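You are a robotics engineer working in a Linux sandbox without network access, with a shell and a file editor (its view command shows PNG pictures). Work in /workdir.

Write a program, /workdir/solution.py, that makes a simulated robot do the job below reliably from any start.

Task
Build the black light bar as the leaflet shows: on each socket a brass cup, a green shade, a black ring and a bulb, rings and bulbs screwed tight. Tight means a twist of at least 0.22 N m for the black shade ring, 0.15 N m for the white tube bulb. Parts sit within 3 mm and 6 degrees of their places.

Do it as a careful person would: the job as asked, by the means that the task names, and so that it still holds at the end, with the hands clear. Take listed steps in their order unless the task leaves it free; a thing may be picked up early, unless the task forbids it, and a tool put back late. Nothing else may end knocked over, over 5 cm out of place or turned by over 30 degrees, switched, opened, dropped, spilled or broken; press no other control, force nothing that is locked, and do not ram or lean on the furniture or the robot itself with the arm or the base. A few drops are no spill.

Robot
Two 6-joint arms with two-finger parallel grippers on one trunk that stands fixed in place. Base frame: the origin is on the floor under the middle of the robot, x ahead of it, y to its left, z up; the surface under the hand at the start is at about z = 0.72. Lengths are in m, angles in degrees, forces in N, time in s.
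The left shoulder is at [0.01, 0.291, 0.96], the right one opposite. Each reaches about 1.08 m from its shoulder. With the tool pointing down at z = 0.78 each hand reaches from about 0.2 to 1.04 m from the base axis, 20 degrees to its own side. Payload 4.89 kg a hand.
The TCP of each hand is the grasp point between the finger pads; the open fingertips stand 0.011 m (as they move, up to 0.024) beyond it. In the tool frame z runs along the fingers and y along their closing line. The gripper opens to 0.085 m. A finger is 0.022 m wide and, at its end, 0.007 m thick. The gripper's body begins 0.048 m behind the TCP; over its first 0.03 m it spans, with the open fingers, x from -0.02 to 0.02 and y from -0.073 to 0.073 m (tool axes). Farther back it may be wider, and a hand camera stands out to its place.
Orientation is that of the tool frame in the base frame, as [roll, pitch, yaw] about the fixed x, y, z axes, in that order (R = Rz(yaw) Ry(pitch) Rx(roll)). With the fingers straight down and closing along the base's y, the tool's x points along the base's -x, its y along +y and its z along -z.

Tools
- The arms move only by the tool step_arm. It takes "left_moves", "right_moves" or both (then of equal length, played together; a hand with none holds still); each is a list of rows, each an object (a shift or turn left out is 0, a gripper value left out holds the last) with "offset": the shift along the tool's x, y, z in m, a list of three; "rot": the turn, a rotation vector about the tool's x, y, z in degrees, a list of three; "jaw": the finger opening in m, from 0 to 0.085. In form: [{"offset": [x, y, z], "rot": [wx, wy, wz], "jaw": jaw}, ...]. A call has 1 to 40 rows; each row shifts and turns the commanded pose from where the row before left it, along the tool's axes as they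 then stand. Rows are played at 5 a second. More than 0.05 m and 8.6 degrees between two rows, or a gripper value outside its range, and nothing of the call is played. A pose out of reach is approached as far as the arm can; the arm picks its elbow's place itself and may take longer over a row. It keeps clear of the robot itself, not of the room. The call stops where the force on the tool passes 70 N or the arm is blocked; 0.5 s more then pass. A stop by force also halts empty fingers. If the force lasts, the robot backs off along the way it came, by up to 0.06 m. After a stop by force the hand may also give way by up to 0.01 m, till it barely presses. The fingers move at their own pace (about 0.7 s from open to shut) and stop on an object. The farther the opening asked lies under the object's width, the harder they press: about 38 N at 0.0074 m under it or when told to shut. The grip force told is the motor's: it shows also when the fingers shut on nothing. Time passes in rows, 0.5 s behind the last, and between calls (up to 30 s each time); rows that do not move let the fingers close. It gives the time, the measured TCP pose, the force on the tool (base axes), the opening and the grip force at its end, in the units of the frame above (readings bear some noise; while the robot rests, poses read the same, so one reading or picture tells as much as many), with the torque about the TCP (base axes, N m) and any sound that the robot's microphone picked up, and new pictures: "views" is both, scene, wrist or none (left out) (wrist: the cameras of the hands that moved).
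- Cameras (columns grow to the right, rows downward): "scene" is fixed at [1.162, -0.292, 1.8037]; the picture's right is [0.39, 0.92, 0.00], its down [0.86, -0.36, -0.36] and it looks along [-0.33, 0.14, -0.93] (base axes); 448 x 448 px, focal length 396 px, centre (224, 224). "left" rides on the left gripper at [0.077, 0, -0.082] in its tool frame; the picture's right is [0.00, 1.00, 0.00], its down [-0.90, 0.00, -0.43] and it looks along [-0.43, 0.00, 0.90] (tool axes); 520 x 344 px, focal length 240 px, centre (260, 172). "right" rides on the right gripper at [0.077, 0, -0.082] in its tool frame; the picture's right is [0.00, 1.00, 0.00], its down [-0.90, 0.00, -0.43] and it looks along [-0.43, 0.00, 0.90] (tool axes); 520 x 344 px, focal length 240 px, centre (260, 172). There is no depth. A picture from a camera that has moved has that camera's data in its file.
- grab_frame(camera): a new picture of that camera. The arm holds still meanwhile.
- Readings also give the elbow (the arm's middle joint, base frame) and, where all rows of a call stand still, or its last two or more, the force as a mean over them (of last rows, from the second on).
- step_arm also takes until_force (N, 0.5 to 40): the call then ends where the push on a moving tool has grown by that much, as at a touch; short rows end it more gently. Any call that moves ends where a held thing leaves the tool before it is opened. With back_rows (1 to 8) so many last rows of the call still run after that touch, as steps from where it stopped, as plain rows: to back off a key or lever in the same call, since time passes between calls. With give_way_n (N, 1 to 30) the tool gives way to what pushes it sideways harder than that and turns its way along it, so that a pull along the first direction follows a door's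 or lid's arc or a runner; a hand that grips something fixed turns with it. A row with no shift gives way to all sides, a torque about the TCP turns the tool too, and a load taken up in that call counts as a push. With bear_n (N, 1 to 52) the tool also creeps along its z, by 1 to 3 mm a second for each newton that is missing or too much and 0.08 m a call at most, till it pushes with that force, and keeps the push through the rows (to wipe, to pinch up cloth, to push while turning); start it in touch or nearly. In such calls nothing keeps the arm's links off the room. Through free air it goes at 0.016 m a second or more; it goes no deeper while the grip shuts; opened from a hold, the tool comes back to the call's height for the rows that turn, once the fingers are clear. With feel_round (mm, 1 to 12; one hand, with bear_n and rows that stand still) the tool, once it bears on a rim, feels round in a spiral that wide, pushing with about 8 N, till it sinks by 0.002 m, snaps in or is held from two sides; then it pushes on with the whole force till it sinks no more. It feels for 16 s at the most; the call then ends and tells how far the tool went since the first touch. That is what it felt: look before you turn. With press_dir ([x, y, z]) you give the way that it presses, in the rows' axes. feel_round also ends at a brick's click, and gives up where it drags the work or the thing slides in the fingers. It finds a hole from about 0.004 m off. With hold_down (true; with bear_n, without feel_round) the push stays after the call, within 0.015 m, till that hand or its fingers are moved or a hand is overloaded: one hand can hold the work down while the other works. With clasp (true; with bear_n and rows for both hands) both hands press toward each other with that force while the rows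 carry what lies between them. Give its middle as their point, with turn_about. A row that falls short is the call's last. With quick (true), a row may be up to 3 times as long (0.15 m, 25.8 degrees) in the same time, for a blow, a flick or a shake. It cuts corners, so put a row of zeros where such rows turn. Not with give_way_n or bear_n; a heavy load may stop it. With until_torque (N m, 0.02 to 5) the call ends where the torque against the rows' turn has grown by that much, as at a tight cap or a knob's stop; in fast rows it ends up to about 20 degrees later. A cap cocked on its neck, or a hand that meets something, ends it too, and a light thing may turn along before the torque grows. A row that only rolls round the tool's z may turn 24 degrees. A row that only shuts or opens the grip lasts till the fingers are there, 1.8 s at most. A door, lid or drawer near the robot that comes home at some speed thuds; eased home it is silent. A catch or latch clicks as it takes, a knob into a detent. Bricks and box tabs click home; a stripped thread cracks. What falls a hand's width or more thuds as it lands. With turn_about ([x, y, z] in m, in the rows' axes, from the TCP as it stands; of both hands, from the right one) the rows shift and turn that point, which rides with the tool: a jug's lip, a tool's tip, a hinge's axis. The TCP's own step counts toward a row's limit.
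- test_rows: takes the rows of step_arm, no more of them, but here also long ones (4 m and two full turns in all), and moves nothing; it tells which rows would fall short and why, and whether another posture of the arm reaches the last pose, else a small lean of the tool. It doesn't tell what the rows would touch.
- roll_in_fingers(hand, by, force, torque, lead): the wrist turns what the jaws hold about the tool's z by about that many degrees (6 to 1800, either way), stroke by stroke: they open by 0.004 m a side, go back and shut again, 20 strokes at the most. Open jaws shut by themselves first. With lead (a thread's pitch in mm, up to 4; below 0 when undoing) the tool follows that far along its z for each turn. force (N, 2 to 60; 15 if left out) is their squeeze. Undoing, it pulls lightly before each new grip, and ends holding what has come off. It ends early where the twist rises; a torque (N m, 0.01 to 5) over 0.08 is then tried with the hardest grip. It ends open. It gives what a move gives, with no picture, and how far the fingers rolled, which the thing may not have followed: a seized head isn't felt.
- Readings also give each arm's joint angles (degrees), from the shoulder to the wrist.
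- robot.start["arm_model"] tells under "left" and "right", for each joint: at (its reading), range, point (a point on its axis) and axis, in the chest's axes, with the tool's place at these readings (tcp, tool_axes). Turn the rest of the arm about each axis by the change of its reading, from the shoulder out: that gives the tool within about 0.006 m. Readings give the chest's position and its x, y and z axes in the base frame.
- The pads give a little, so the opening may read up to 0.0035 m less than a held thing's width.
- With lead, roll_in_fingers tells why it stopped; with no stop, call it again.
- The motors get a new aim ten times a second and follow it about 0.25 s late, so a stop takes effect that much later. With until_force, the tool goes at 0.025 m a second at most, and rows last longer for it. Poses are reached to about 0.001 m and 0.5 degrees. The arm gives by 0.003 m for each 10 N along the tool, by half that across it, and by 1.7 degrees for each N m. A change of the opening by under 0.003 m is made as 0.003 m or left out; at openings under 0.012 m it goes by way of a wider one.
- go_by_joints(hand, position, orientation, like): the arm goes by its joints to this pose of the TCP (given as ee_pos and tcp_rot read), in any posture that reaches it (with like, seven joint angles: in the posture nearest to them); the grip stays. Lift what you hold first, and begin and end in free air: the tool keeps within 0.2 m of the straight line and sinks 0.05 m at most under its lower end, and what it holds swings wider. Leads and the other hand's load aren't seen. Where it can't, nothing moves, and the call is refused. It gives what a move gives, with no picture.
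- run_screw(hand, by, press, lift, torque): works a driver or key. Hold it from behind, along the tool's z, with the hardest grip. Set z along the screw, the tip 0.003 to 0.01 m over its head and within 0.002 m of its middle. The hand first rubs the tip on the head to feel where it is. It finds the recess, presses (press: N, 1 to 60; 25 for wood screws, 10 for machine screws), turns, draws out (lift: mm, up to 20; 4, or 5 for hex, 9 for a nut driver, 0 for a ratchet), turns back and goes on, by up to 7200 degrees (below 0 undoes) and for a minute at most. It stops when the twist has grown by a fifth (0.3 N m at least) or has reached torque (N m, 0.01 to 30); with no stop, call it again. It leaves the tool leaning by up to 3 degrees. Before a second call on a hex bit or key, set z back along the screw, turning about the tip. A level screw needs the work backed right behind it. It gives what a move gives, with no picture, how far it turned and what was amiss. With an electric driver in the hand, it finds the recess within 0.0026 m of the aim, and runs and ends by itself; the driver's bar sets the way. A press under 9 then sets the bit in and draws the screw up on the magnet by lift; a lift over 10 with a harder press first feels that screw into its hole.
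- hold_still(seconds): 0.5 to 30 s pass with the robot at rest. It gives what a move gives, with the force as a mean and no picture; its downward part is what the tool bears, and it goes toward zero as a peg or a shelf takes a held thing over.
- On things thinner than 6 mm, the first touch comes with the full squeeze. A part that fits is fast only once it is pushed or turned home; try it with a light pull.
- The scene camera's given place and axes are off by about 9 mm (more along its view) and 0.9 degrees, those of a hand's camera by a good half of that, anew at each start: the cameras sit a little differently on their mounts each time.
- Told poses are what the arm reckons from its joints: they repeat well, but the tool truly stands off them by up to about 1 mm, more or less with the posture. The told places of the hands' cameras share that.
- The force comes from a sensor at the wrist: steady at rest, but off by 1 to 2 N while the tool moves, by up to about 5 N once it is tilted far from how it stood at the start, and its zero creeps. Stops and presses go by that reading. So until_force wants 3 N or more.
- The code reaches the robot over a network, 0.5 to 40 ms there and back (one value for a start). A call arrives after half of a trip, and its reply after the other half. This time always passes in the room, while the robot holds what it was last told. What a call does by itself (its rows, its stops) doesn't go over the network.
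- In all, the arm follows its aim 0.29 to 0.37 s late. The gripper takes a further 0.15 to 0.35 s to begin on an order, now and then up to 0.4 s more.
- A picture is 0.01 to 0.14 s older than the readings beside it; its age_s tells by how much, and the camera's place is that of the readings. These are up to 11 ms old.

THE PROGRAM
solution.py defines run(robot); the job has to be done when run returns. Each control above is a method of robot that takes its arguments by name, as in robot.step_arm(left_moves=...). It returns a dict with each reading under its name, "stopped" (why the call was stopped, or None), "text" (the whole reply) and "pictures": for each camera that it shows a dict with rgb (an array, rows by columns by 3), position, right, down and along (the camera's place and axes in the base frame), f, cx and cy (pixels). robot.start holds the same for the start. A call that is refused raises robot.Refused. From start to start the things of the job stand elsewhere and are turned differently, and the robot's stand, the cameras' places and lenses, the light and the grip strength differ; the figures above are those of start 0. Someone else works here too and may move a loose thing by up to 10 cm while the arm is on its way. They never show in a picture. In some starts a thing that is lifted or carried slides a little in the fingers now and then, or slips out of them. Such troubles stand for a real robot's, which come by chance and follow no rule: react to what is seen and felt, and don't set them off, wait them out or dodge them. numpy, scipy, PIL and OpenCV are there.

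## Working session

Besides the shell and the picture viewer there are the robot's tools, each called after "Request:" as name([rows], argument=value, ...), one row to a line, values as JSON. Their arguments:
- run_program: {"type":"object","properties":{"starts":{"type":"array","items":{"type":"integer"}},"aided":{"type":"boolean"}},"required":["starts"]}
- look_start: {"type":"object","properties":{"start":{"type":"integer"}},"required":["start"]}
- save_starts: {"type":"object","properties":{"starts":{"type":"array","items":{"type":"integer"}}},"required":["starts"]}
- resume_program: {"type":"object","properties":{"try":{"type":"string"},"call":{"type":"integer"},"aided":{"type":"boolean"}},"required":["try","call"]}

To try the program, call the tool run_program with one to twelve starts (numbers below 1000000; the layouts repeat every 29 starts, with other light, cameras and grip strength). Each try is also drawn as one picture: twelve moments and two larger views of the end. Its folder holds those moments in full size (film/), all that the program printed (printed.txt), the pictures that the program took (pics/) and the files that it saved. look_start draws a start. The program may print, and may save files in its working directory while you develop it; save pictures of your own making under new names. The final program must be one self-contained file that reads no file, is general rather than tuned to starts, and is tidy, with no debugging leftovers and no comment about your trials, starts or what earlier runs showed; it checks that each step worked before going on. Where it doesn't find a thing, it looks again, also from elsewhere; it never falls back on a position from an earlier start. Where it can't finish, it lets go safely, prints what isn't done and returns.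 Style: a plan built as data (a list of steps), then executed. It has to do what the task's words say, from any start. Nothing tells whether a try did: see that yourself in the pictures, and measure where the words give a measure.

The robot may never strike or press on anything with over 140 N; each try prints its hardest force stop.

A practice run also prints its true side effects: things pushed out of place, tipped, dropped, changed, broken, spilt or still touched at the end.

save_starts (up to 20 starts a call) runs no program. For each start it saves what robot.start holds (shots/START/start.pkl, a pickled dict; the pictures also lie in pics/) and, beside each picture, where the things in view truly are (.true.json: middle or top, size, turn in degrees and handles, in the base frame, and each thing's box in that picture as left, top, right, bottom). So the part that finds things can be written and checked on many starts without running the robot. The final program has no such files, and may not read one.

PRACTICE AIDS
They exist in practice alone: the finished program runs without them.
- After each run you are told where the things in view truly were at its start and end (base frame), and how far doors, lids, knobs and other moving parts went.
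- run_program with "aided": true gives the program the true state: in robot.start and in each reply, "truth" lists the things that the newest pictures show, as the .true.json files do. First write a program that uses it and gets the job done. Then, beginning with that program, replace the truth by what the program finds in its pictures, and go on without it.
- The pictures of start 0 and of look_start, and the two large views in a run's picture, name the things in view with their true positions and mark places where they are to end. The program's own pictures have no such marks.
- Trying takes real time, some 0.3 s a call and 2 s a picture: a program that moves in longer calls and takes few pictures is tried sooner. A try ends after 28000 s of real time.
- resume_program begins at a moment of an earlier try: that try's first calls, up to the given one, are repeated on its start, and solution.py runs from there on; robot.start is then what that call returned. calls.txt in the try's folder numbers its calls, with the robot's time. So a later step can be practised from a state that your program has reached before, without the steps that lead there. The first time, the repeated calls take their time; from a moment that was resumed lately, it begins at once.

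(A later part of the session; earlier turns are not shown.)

View /workdir/v/a.png

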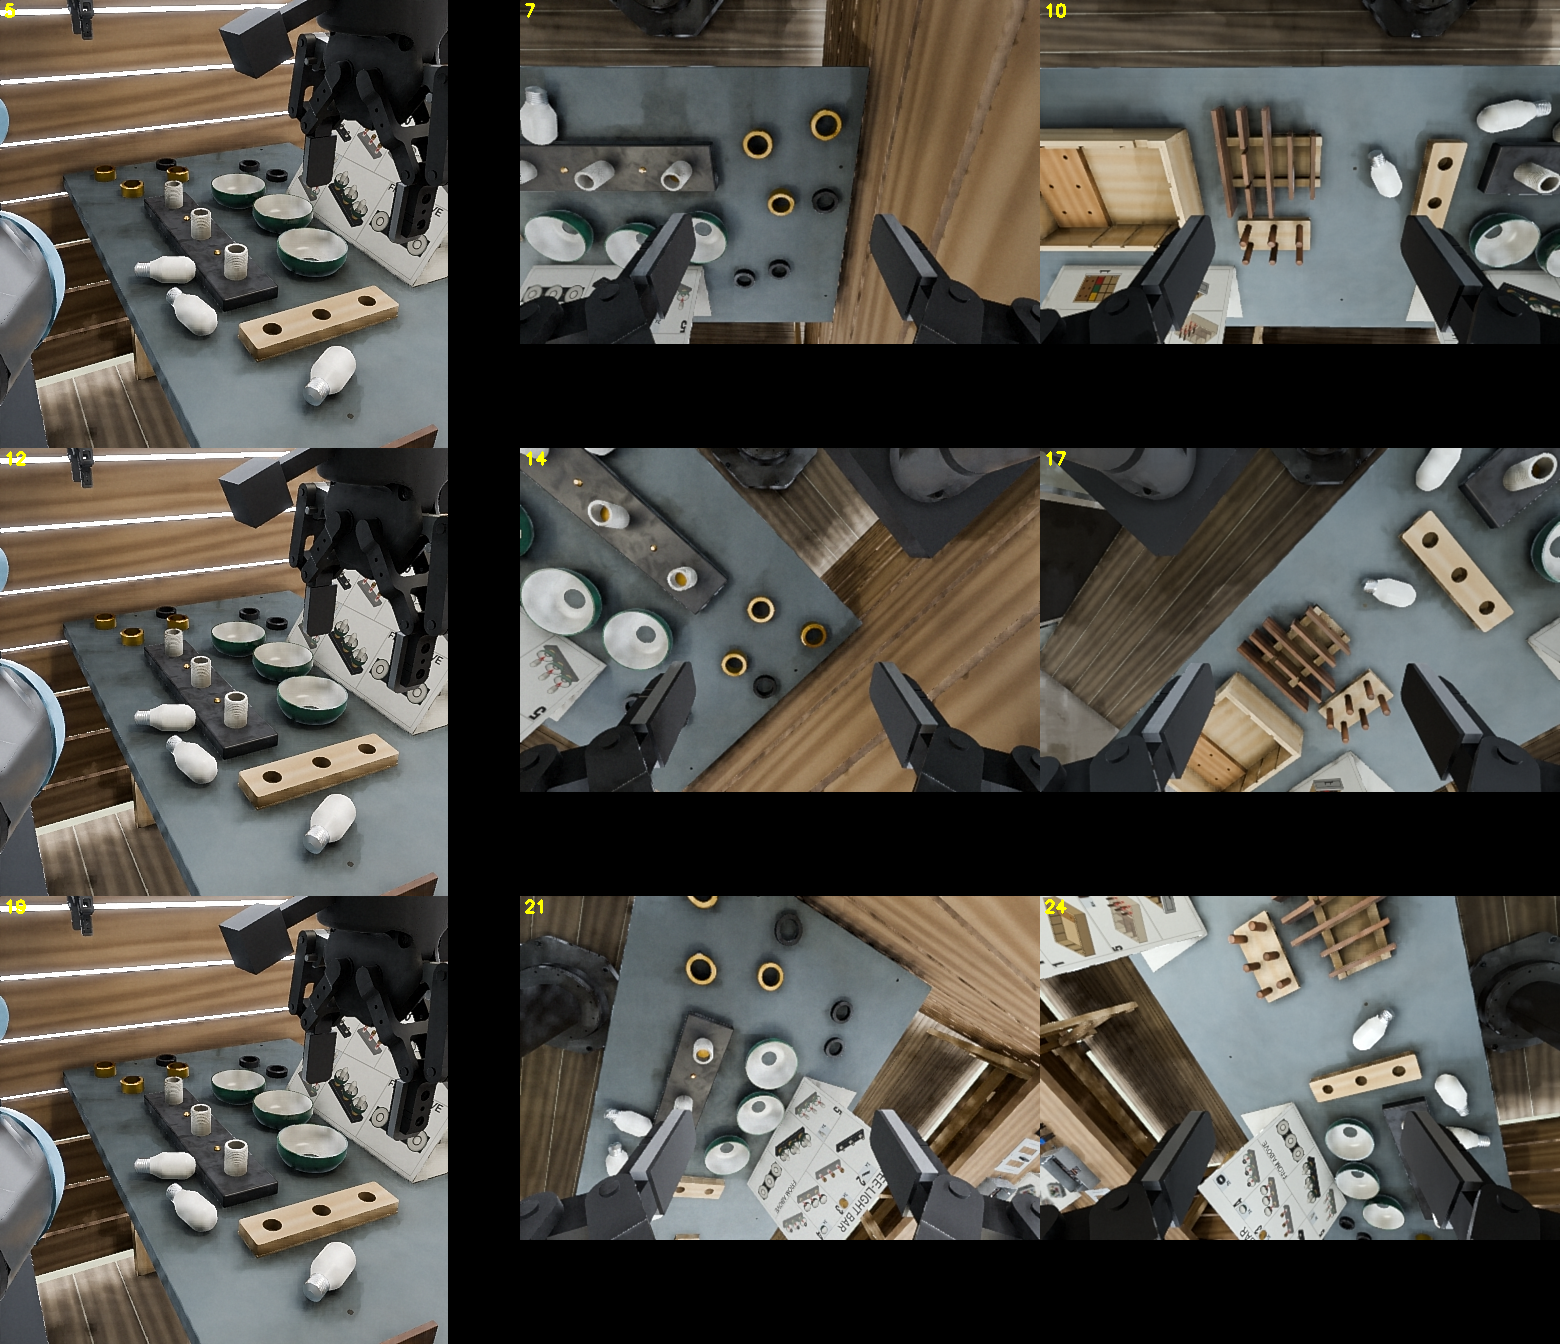

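```bash
cd /workdir && ls && wc -l src/*.py
```

```text
ba0.py
build.py
data
dims.py
ds.py
ed.py
geo.py
hooks
m_left.npy
m_right.npy
mont.py
o1.txt
o2.txt
old
pics
plot.py
prof.py
prog.py
replay.py
runs
shots
solution.py
src
src_v1
src_v2
start0
summ.py
t1.py
t2.py
t3.py
t35.py
t4.py
t46.py
t5.py
t5b.py
t6.py
t7.py
t8.py
t9.py
tab.py
thold.py
thold2.py
tp28.py
tplan.py
v
vw.py
world.py
x
  295 src/a_shapes.py
  242 src/b_arm.py
  338 src/c_plan.py
  293 src/d_vision.py
  179 src/e_hand.py
  348 src/f_survey.py
  277 src/g_job.py
 1972 total
```

```bash
cd /workdir && cat src/a_shapes.py src/b_arm.py
```

```text
"""Build the three-light bar: on every socket a cup, a shade, a ring and a bulb.

The scene camera gives the lay of the bench. The hand cameras, calibrated on the
sockets, give exact places. Grasps and paths are chosen against a model of the
room, parts are seated by feel, and every step is checked before the next.
Lengths are in metres, angles in degrees, poses are 4x4 matrices in the base frame.
"""

from copy import copy
from dataclasses import dataclass, field
from itertools import combinations, islice, permutations, product
from typing import NamedTuple

import cv2
import numpy as np
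from scipy.spatial.transform import Rotation

X, Y, Z = np.eye(3)
TABLE = 0.72
SOCKETS = (-0.15, 0.0, 0.15)
SOCKET_TOP = 0.074
BLOCK_HOLES = (-0.085, 0.0, 0.085)


class Trouble(Exception):
    """A step did not go as planned."""


# --------------------------------------------------------------------------- poses

def unit(vectors):
    return vectors / np.maximum(np.linalg.norm(vectors, axis=-1, keepdims=True), 1e-12)


def frame(axes=np.eye(3), origin=(0.0, 0.0, 0.0)):
    axes, origin = np.asarray(axes, float), np.asarray(origin, float)
    pose = np.zeros(np.broadcast_shapes(axes.shape[:-2], origin.shape[:-1]) + (4, 4))
    pose[..., :3, :3], pose[..., :3, 3], pose[..., 3, 3] = axes, origin, 1.0
    return pose


def shift(offset):
    return frame(origin=offset)


def turn(axis, degrees):
    return frame(Rotation.from_rotvec(np.multiply.outer(np.radians(degrees), axis)).as_matrix())


def place(pose, points):
    """Points given in the pose's frame, in the outer frame."""
    return np.asarray(points) @ pose[:3, :3].T + pose[:3, 3]


def local(pose, points):
    """Points given in the outer frame, in the pose's frame."""
    return (np.asarray(points) - pose[:3, 3]) @ pose[:3, :3]


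def angle(a, b):
    return np.degrees(np.arccos(np.clip(unit(a) @ unit(b), -1.0, 1.0)))


def swing(a, b):
    """The shortest turn that takes direction a to direction b."""
    return turn(unit(np.cross(a, b)), angle(a, b))


def about(point, motion):
    return shift(point) @ motion @ shift(-np.asarray(point))


def gap(a, b):
    """Distance and angle between two poses."""
    turned = Rotation.from_matrix(a[:3, :3].T @ b[:3, :3]).magnitude()
    return np.linalg.norm(a[:3, 3] - b[:3, 3]), np.degrees(turned)


# -------------------------------------------------------------------------- shapes

# How the inner side of an edge differs from its outer side, as weights on log(r, g, b).
BRIGHT = np.array([1.0, 1.0, 1.0]) / 3
DARK = -BRIGHT
WARM = np.array([0.6, 0.0, -0.6])
EITHER = np.zeros(3)


class Edges(NamedTuple):
    """Points on edges, with the edge's run, its outer side and its colour step."""
    points: np.ndarray
    runs: np.ndarray
    outs: np.ndarray
    cues: np.ndarray

    @staticmethod
    def join(pieces):
        return Edges(*(np.concatenate([np.broadcast_to(p[i], p[0].shape) for p in pieces]) for i in range(4)))

    def only(self, which):
        return Edges(*(column[which] for column in self))


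def spokes(angles):
    return np.stack([np.cos(angles), np.sin(angles), np.zeros_like(angles)], -1)


def circle_edges(radius, height, side, cue):
    radial = spokes(np.linspace(0, 2 * np.pi, 48, endpoint=False))
    return radius * radial + height * Z, np.cross(Z, radial), side * radial, cue


class Lathe:
    """A solid of revolution about z; outer runs up its outside, inner back down its inside."""

    CELL = 0.0005

    def __init__(self, outer, inner, cue, circles=(), at=(0, 0, 0)):
        self.outer, self.cue, self.at = np.array(outer, float), cue, np.array(at, float)
        self.circles = [circle_edges(*circle) for circle in circles]
        section = np.array(list(outer) + list(inner), float)
        self.corner = np.array([-0.02, section[:, 1].min() - 0.03])
        size = np.ceil((section.max(0) + 0.03 - self.corner) / self.CELL).astype(int)
        section[section[:, 0] == 0, 0] = self.corner[0]
        solid = np.zeros(size[::-1], np.uint8)
        cv2.fillPoly(solid, [np.rint((section - self.corner) / self.CELL).astype(np.int32)], 1)
        outside, inside = (cv2.distanceTransform(m, cv2.DIST_L2, cv2.DIST_MASK_PRECISE) for m in (1 - solid, solid))
        self.field = (outside - np.maximum(inside - 1, 0)).T * self.CELL

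    def distance(self, points):
        points = points - self.at
        cell = (np.stack([np.hypot(points[..., 0], points[..., 1]), points[..., 2]], -1) - self.corner) / self.CELL
        inside = np.clip(cell, 0, np.array(self.field.shape) - 1)
        index = np.rint(inside).astype(int)
        near, beyond = self.field[index[..., 0], index[..., 1]], np.linalg.norm(cell - inside, axis=-1) * self.CELL
        return np.where(beyond > 0, np.hypot(near + beyond * 0.8, beyond * 0.6), near)

    def edges(self, eye):
        eye = eye - self.at
        runs = np.diff(self.outer, axis=0)
        normals = np.vstack([(0, -1), unit(runs[:, ::-1] * (1, -1)), (0, 1)])
        pieces = list(self.circles)
        for (radius, height), below, above in zip(self.outer, normals, normals[1:]):
            if below[0] * above[1] > below[1] * above[0]:
                points, along, radial, _ = circle_edges(radius, height, 1, self.cue)
                faces = [n[0] * radial + n[1] * Z for n in (below, above)]
                front = [((eye - points) * face).sum(1) > 0 for face in faces]
                rim = front[0] != front[1]
                pieces.append((points[rim], along[rim], (faces[0] + faces[1])[rim], self.cue))
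        bearing, away = np.arctan2(eye[1], eye[0]), max(np.hypot(eye[0], eye[1]), 1e-9)
        for start, run, (out, up) in zip(self.outer, runs, normals[1:]):
            cosine = (start[0] - up / out * (eye[2] - start[1])) / away
            if abs(cosine) < 1:
                count = int(np.hypot(*run) / 0.003) + 1
                rings = start + run * ((np.arange(count) + 0.5) / count)[:, None]
                for radial in spokes(bearing + np.arccos(cosine) * np.array([1, -1])):
                    pieces.append((rings[:, :1] * radial + rings[:, 1:] * Z, run[0] * radial + run[1] * Z,
                                   out * radial + up * Z, self.cue))
        edges = Edges.join(pieces)
        return edges._replace(points=edges.points + self.at)


class Box:
    """A box; its edges are its outline as seen from the eye, and the circles on its top."""

    def __init__(self, half, pose, cue=None, holes=()):
        self.half, self.pose, self.cue, self.holes = np.array(half, float), pose, cue, holes

    def distance(self, points):
        over = np.abs(local(self.pose, points)) - self.half
        return np.linalg.norm(np.maximum(over, 0), axis=-1) + np.minimum(over.max(-1), 0)

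    def edges(self, eye):
        eye, axes = local(self.pose, eye), np.eye(3)
        pieces = [(np.zeros((0, 3)), X, X, EITHER)]
        for run in range(3 if self.cue is not None else 0):
            a, b = axes[run - 1], axes[run - 2]
            along = np.arange(-self.half[run] + 0.006, self.half[run] - 0.005, 0.01)[:, None] * axes[run]
            for one, two in ((a, b), (a, -b), (-a, b), (-a, -b)):
                corner = (one + two) * self.half
                if ((eye - corner) @ one > 0) != ((eye - corner) @ two > 0):
                    pieces.append((corner + along, axes[run], one + two, self.cue))
        for centre, radius in self.holes:
            points, along, radial, cue = circle_edges(radius, self.half[2], 1, DARK)
            pieces.append(((points + centre)[::3], along[::3], radial[::3], cue))
        points, runs, outs, cues = Edges.join(pieces)
        return Edges(place(self.pose, points), runs @ self.pose[:3, :3].T, outs @ self.pose[:3, :3].T, cues)


def socket_shape(offset):
    return Lathe([(0.019, 0.025), (0.0188, 0.072), (0.018, SOCKET_TOP)],
                 [(0.0138, SOCKET_TOP), (0.0138, 0.052), (0, 0.052), (0, 0.025)],
                 BRIGHT, [(0.0138, SOCKET_TOP, -1, BRIGHT)], at=(offset, 0, 0))


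class Kind(NamedTuple):
    """A sort of thing: its solids, its middle's height, its reach from there, its search grid."""
    solids: list
    middle: float
    size: float
    grid: float
    turn_step: float


KINDS = {
    "cup": Kind([Lathe([(0.0265, 0.0008), (0.0266, 0.0243), (0.0253, 0.026)], [(0.0197, 0.026), (0.0197, 0)],
                       WARM, [(0.0197, 0.026, -1, EITHER), (0.0199, 0, -1, WARM)])], 0.013, 0.031, 0.0035, 15),
    "shade": Kind([Lathe([(0.038, 0), (0.052, 0.008), (0.0607, 0.02), (0.0626, 0.03), (0.0625, 0.043)],
                         [(0.06, 0.044), (0.06, 0.031), (0.057, 0.021), (0.049, 0.01), (0.037, 0.003),
                          (0.02, 0.003), (0.02, 0)],
                         EITHER, [(0.0598, 0.044, 1, BRIGHT), (0.0201, 0.0025, -1, BRIGHT)])], 0.022, 0.067, 0.007, 15),
    "ring": Kind([Lathe([(0.0272, 0.0005), (0.0272, 0.0154)], [(0.0192, 0.016), (0.0192, 0)],
                        DARK, [(0.0271, 0.0154, 1, EITHER), (0.0192, 0.0158, -1, EITHER), (0.0193, 0.0002, -1, DARK)])],
                 0.008, 0.029, 0.0035, 15),
    "bulb": Kind([Lathe([(0.009, 0.0012), (0.0126, 0.005), (0.0128, 0.024), (0.0138, 0.028), (0.0225, 0.046),
                         (0.0225, 0.087), (0.0154, 0.098), (0.0086, 0.1025)], [(0, 0.103), (0, 0)],
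                        BRIGHT)], 0.0515, 0.054, 0.007, 18),
    "bar": Kind([Box((0.21, 0.05, 0.0125), shift((0, 0, 0.0125)))] + [socket_shape(s) for s in SOCKETS],
                0.037, 0.22, 0.008, 4),
    "socket": Kind([socket_shape(0)], 0.05, 0.032, 0.0035, 360),
    "block": Kind([Box((0.125, 0.03, 0.012), shift((0, 0, 0.012)), WARM, [((h, 0, 0), 0.014) for h in BLOCK_HOLES])],
                  0.012, 0.13, 0.01, 6),
    "leaflet": Kind([Box((0.21, 0.151, 0.002), shift((0, -0.022, 0.133)) @ turn(X, 60.6), BRIGHT),
                     Box((0.21, 0.096, 0.002), shift((0, 0, 0.002))),
                     Box((0.14, 0.04, 0.08), shift((0, 0.05, 0.08)))], 0.133, 0.27, 0.016, 6),
}


@dataclass(eq=False)
class Thing:
    """A thing in the room. Its pose is at the middle of its foot, with z along its axis."""
    kind: str
    pose: np.ndarray
    proven: bool = False                        # whether a hand's camera has shown it well
    socket: int = None                          # the socket that it is on
    seated: bool = False                        # whether it sits there as it should
    refused: set = field(default_factory=set)   # the sockets whose thread doesn't take it
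    rolled: float = 0.0                         # how far it has been screwed
    tight: bool = False

    @property
    def axis(self):
        return self.pose[:3, 2]

    @property
    def middle(self):
        return place(self.pose, KINDS[self.kind].middle * Z)

    @property
    def dim(self):
        """Whether it is a black ring on the table, whose edges are too faint to know it by."""
        return self.kind == "ring" and self.middle[2] < TABLE + 0.03

    def distance(self, points):
        points = local(self.pose, points)
        return np.min([solid.distance(points) for solid in KINDS[self.kind].solids], axis=0)

    def edges(self, eye):
        """The edges that show from the eye, their outs square to the line of sight."""
        points, runs, outs, cues = Edges.join([s.edges(local(self.pose, eye)) for s in KINDS[self.kind].solids])
        points, runs, outs = place(self.pose, points), runs @ self.pose[:3, :3].T, outs @ self.pose[:3, :3].T
        across = unit(np.cross(runs, points - eye))
        if self.kind == "bulb" and self.pose[2, 3] > TABLE + 0.035:     # it may stand before a shade that is whiter
            cues = 0 * cues
        return Edges(points, runs, across * np.sign((across * outs).sum(1))[:, None], cues)

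    def balls(self):
        """Centres and radii of balls that cover a part."""
        if self.kind == "bulb":
            heights, radii = np.array([(0.012, 0.015), (0.032, 0.018), (0.05, 0.023), (0.066, 0.023), (0.081, 0.024)]).T
            return place(self.pose, heights[:, None] * Z), radii
        bands = {"cup": [(0.021, 0.006, 0.008), (0.021, 0.02, 0.008)], "ring": [(0.021, 0.008, 0.009)],
                 "shade": [(0.032, 0.009, 0.011), (0.048, 0.019, 0.012), (0.054, 0.036, 0.011)]}[self.kind]
        radial = spokes(np.linspace(0, 2 * np.pi, 14, endpoint=False))
        centres = np.concatenate([r * radial + h * Z for r, h, _ in bands])
        return place(self.pose, centres), np.repeat([b[2] for b in bands], len(radial))


def lying(kind):
    """The pose of a part that lies on its side on the table, with its middle over the origin."""
    height, tilt = {"bulb": (0.022, 93), "cup": (0.027, 90), "ring": (0.027, 90)}[kind]
    return shift((0, 0, TABLE + height)) @ turn(Y, tilt) @ shift(-KINDS[kind].middle * Z)


STANDING = shift(TABLE * Z)


def yawed(kind, rest):
    return turn(Z, np.arange(0.0, 360, KINDS[kind].turn_step)) @ rest


def usual_rests(kind):
    """The poses in which a thing is laid out on the table."""
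    if kind in ("block", "leaflet"):
        return yawed(kind, STANDING)
    return yawed(kind, lying(kind)) if kind == "bulb" else STANDING[None]


# ----------------------------------------------------------------------- arm model

def finger_tip(jaw):
    """How far the fingertips stand beyond the TCP at this opening."""
    return np.sqrt(0.0571 ** 2 - (jaw / 2 - 0.005) ** 2) - 0.0325


def hand_balls(jaw):
    """Balls that cover the hand, in the tool frame: x, y, z, radius and the room that each needs."""
    face, tip = jaw / 2, finger_tip(jaw)
    finger = [(x, face + 0.0037, tip - back, 0.0037, 0.0012) for x in (-0.008, 0, 0.008) for back in (0.003, 0.011)]
    finger += [(x, face + 0.007, tip - 0.019, 0.0075, 0.0015) for x in (-0.005, 0.005)]
    finger += [(0, face + 0.011, tip - 0.033, 0.013, 0.002), (0, face + 0.015, tip - 0.05, 0.018, 0.0012),
               (0, 0.036 + 0.2 * jaw, -0.064, 0.021, 0.005), (0, 0.02, -0.069, 0.021, 0.002),
               (0, 0.038, -0.088, 0.026, 0.006)]
    body = [(0, 0, z, 0.042, 0.008) for z in (-0.105, -0.135, -0.17, -0.205)]
    lug = [(-0.04, 0, -0.098, 0.026, 0.004), (-0.035, 0, -0.125, 0.026, 0.004)]
    camera = [(0.077, 0, -0.092, 0.028, 0.006), (0.05, 0, -0.11, 0.018, 0.006)]
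    return np.array(finger + [(x, -y, z, r, m) for x, y, z, r, m in finger] + body + lug + camera)


class Arm:
    """Kinematics of one arm, elbow up. The left arm is the mirror image of the right one."""

    UPPER, FORE, INSET, LINK, REACH = 0.425, 0.392, 0.134, 0.1, 0.242
    LOW = np.array([-60, -80, 8, -40, 22, -171])
    HIGH = np.array([100, 100, 156, 235, 158, 171])
    PARKED = np.array([-30.0, -28.0, 120.0, 92.0, 90.0, -30.0])

    def __init__(self, side, base):
        self.side, self.base = side, np.array(base, float)
        self.mirror = np.array([1.0, -1.0 if side == "left" else 1.0, 1.0])

    def joints(self, poses):
        """Joint angles for tool poses; nan where a pose is out of reach."""
        axes = poses[..., :3, :3] * np.outer(self.mirror, self.mirror)
        x, z = axes[..., 0], axes[..., 2]
        wrist = (poses[..., :3, 3] - self.base) * self.mirror - self.REACH * z
        with np.errstate(invalid="ignore"):
            q1 = np.arctan2(wrist[..., 1], wrist[..., 0]) - np.arcsin(self.INSET / np.hypot(wrist[..., 0], wrist[..., 1]))
            ahead = spokes(q1)
            inward = np.cross(Z, ahead)
            link = unit(np.cross(z, inward))
            end = wrist - self.LINK * link
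            out, up = (end * ahead).sum(-1), end[..., 2]
            q3 = np.arccos((out ** 2 + up ** 2 - self.UPPER ** 2 - self.FORE ** 2) / (2 * self.UPPER * self.FORE))
            q2 = np.arctan2(out, up) - np.arctan2(self.FORE * np.sin(q3), self.UPPER + self.FORE * np.cos(q3))
            q4 = q2 + q3 + np.arctan2(link[..., 2], (link * ahead).sum(-1))
            q5 = np.arccos((z * inward).sum(-1))
            q6 = np.arctan2((np.cross(x, link) * z).sum(-1), -(link * x).sum(-1))
        return np.degrees(np.stack([q1, q2, q3, q4, q5, q6], -1))

    def skeleton(self, joints):
        """Tool poses, and the elbow, the forearm's end, the arm's inward side and the wrist link."""
        q1, q2, q3, q4, q5, q6 = (np.radians(joints[..., i, None]) for i in range(6))
        ahead = spokes(q1[..., 0])
        inward = np.cross(Z, ahead)
        elbow = self.UPPER * (np.sin(q2) * ahead + np.cos(q2) * Z)
        end = elbow + self.FORE * (np.sin(q2 + q3) * ahead + np.cos(q2 + q3) * Z)
        link = np.cos(q4 - q2 - q3) * ahead + np.sin(q4 - q2 - q3) * Z
        z = np.cos(q5) * inward + np.sin(q5) * np.cross(inward, link)
        x = -np.cos(q6) * link - np.sin(q6) * np.cross(z, link)
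        tcp = end + self.INSET * inward + self.LINK * link + self.REACH * z
        m = self.mirror
        axes = np.stack([x, np.cross(z, x), z], -1) * np.outer(m, m)
        return frame(axes, self.base + tcp * m), self.base + elbow * m, self.base + end * m, inward * m, link * m

    def tool(self, joints):
        return self.skeleton(joints)[0]

    def in_range(self, joints):
        return ((joints >= self.LOW) & (joints <= self.HIGH)).all(-1)

    def balls(self, joints, hand):
        """Centres of balls that cover arm and hand, their radii with the room they need, and the hand's room to its arm."""
        tool, elbow, end, inward, link = self.skeleton(joints)
        wrist = end + self.INSET * inward
        arm = [(self.base + (elbow - self.base) * t + 0.138 * inward, 0.054) for t in (0.4, 0.55, 0.7, 0.85)]
        arm += [(elbow + inward * v, 0.059) for v in (0.02, 0.085, 0.15)]
        arm += [(elbow + (end - elbow) * t + 0.007 * inward, 0.044) for t in np.arange(0.14, 0.9, 0.12)]
        arm += [(end + inward * v, 0.048) for v in (-0.013, 0.04, 0.09)]
        arm += [(wrist + link * d, 0.047) for d in (-0.015, 0.045, 0.1)]
        arm += [(wrist + link * self.LINK - 0.02 * tool[..., :3, 2], 0.046)]
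        carried = np.einsum("...ij,nj->...ni", tool[..., :3, :3], hand[:, :3]) + tool[..., None, :3, 3]
        links = np.stack([centre for centre, _ in arm], -2)
        radii = np.array([radius for _, radius in arm])
        large = hand[:, 3] > 0.01
        apart = np.linalg.norm(carried[..., large, None, :] - links[..., None, :15, :], axis=-1)
        own = (apart - hand[large, 3, None] - radii[:15]).min((-1, -2)) - 0.02
        return np.concatenate([links, carried], -2), np.r_[radii + 0.005, hand[:, 3] + hand[:, 4]], own


class Room:
    """What is known of the room: the things on the table, the places to keep out of, and spots of bare table."""

    def __init__(self, arms):
        self.arms = arms
        self.things, self.bounds, self.spots = [], [], np.zeros((0, 3))
        self.doubt = 0.02       # how far off their places may be, as long as the cameras aren't calibrated
        self.hitches = []       # tool poses on the way to which a hand met something unforeseen
        self.stand = [Box((0.15, 0.7, 0.4), shift((0.06, 0, 0.41))), Box((0.07, 0.04, 0.6), shift((0.03, 0, 1.4)))]
        self.idle = {a.side: [b.balls(b.PARKED, hand_balls(0.085))[:2] for b in arms if b is not a][0] for a in arms}

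    def all(self, kind):
        return [thing for thing in self.things if thing.kind == kind]

    def without(self, thing):
        return [other for other in self.things if other is not thing]

    def loose(self, kind):
        return [thing for thing in self.all(kind) if not thing.seated]

    def seated(self, kind):
        return [thing for thing in self.all(kind) if thing.seated]

    def on_table(self):
        return [thing for thing in self.things if thing.kind in PARTS and thing.socket is None]

    def open_to(self, part):
        """The sockets that still need such a part and have not refused this one."""
        taken = {other.socket for other in self.all(part.kind) if other is not part}
        free = [socket for socket in range(len(SOCKETS)) if socket not in taken]
        return [socket for socket in free if socket not in part.refused] or free

    def note_refusal(self, part):
        """The thread of its socket doesn't take this part; if that leaves it no socket, the earlier verdicts are doubted."""
        part.refused.add(part.socket)
        if part.refused.issuperset(self.open_to(part)):
            part.refused = {part.socket}

    @property
    def bar(self):
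        return self.all("bar")[0]

    def seat(self, socket, height):
        """The upright pose on a socket's axis, this high over the table."""
        return self.bar.pose @ shift((SOCKETS[socket], 0, height))

    def move_bar(self, pose):
        """Put the bar somewhere else, with all that is on it."""
        motion = pose @ np.linalg.inv(self.bar.pose)
        for thing in self.things:
            if thing.kind == "bar" or thing.socket is not None:
                thing.pose = motion @ thing.pose

    def space(self, centres, radii, without=()):
        """The room left around balls, as far as 0.03 m."""
        room = np.minimum(centres[..., 2] - TABLE - radii, 0.03)
        radii = np.broadcast_to(radii, room.shape)
        for box in self.bounds:
            room = np.minimum(room, box.distance(centres) - radii)
        for thing in self.things:
            if thing not in without:
                near = np.abs(centres - thing.middle).max(-1) < KINDS[thing.kind].size + radii + 0.03
                if near.any():
                    room[near] = np.minimum(room[near], thing.distance(centres[near]) - radii[near])
        return room

    def clearance(self, arm, joints, hand, without=()):
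        """The least room around an arm in each of these postures; below zero where it would touch."""
        centres, radii, own = arm.balls(joints, hand)
        room = self.space(centres, radii + self.doubt, without).min(-1)
        bulky = radii > 0.03
        centres, radii = centres[..., bulky, :], radii[bulky]
        for box in self.stand:
            room = np.minimum(room, (box.distance(centres) - radii).min(-1))
        others, other_radii = self.idle[arm.side]
        others, other_radii = others[other_radii > 0.03], other_radii[other_radii > 0.03]
        squares = (centres ** 2).sum(-1)[..., None] + (others ** 2).sum(-1) - 2 * centres @ others.T
        apart = np.sqrt(np.maximum(squares, 0)) - radii[:, None] - other_radii
        return np.minimum(np.minimum(room, own), apart.min((-1, -2)) - 0.01)

    def strain(self, arm, tracks, hand, without=()):
        """How awkward it is to pass through each row of tool poses; infinite where it can't be done."""
        joints = arm.joints(tracks)
        cost = np.full(len(tracks), np.inf)
        room = np.where(arm.in_range(joints).all(-1), 1.0, -1.0)
        for stage in range(tracks.shape[1]):
            able = room > 0
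            if able.any():
                room[able] = self.clearance(arm, joints[able, stage], hand, without)
        able = room > 0
        q = joints[able]
        posture = (np.maximum(35 - q[..., 2], 0) / 25 + np.maximum(q[..., 2] - 140, 0) / 25
                   + np.maximum(np.abs(q[..., 4] - 90) - 35, 0) / 25 + (np.abs(q[..., 5]) / 170) ** 2 * 0.4)
        hemmed_in = np.maximum(1 - room[able] / 0.014, 0)       # at the last pose, from which the arm travels on
        cost[able] = posture.max(-1) + self.tightness(arm, q, hand, without) + 2 * hemmed_in
        for hitch in self.hitches:
            cost += 3 * (np.abs(tracks - hitch) * (1, 1, 1, 12) < 0.35).all((-1, -2)).any(-1)
        return cost

    def tightness(self, arm, joints, hand, without):
        """A cost that grows as anything but the table comes near the arm or the hand."""
        if not len(joints):
            return 0.0
        centres, radii, own = arm.balls(joints[:, 0], hand)
        room = self.space(centres, radii, without)
        by_table = (radii < 0.02) & (np.abs(room - (centres[..., 2] - TABLE - radii)) < 1e-9)
        wanted = np.where(radii > 0.03, 0.03, 0.008)
        return 2 * (np.maximum(1 - np.where(by_table, 1, room) / wanted, 0) ** 2).max(-1)

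    def passable(self, arm, start, end, hand, without):
        """Whether the straight way in joint space keeps clear, with room to spare away from its ends."""
        way = np.linspace(start, end, int(np.abs(end - start).max() / 1.5) + 3)
        room = self.clearance(arm, way, hand, without)
        travel = np.linalg.norm(np.diff(arm.tool(way)[:, :3, 3], axis=0), axis=1)
        gone = np.r_[0, np.cumsum(travel)]
        need = np.minimum(np.minimum(room[0] + 0.1 * gone, room[-1] + 0.1 * (gone[-1] - gone)) - 0.002, 0.012)
        return bool((room >= need).all())

    def route(self, arm, start, end, hand, without=()):
        """Joint postures that lead from start to end, by the lowest free way that is found."""
        def stops(joints):
            tool = arm.tool(joints)
            home = unit((arm.base - tool[:3, 3]) * (1, 1, 0))
            moves = [(up, back) for up in (0.025, 0.05, 0.08, 0.12, 0.18, 0.26) for back in (0, 0.04, 0.1, 0.2)]
            vias = arm.joints(shift([up * Z + back * home for up, back in moves]) @ tool)
            costs = np.array([up + 0.7 * back for up, back in moves])[arm.in_range(vias)]
            vias = vias[arm.in_range(vias)]
            roomy = self.clearance(arm, vias, hand, without) > 0.011 if len(vias) else []
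            return [(0.0, joints)] + list(zip(costs[roomy], vias[roomy]))

        known = {}

        def free(a, b):
            key = (a.tobytes(), b.tobytes())
            if key not in known:
                known[key] = a is b or self.passable(arm, a, b, hand, without)
            return known[key]

        if free(start, end):
            return [start, end]
        pairs = sorted(((c + d, a, b) for c, a in stops(start) for d, b in stops(end)), key=lambda pair: pair[0])
        upright = [np.array([q1, -5, 85, 80, 90, (start[5] + end[5]) / 2]) for q1 in ((start[0] + end[0]) / 2, 10)]
        for middle in [[]] + [[via] for via in upright]:
            for _, a, b in pairs:
                way = [start, a, *middle, b, end]
                if free(start, a) and free(b, end) and all(free(p, q) for p, q in zip(way, way[1:])):
                    return way
        raise Trouble(f"no free way for the {arm.side} arm")
```

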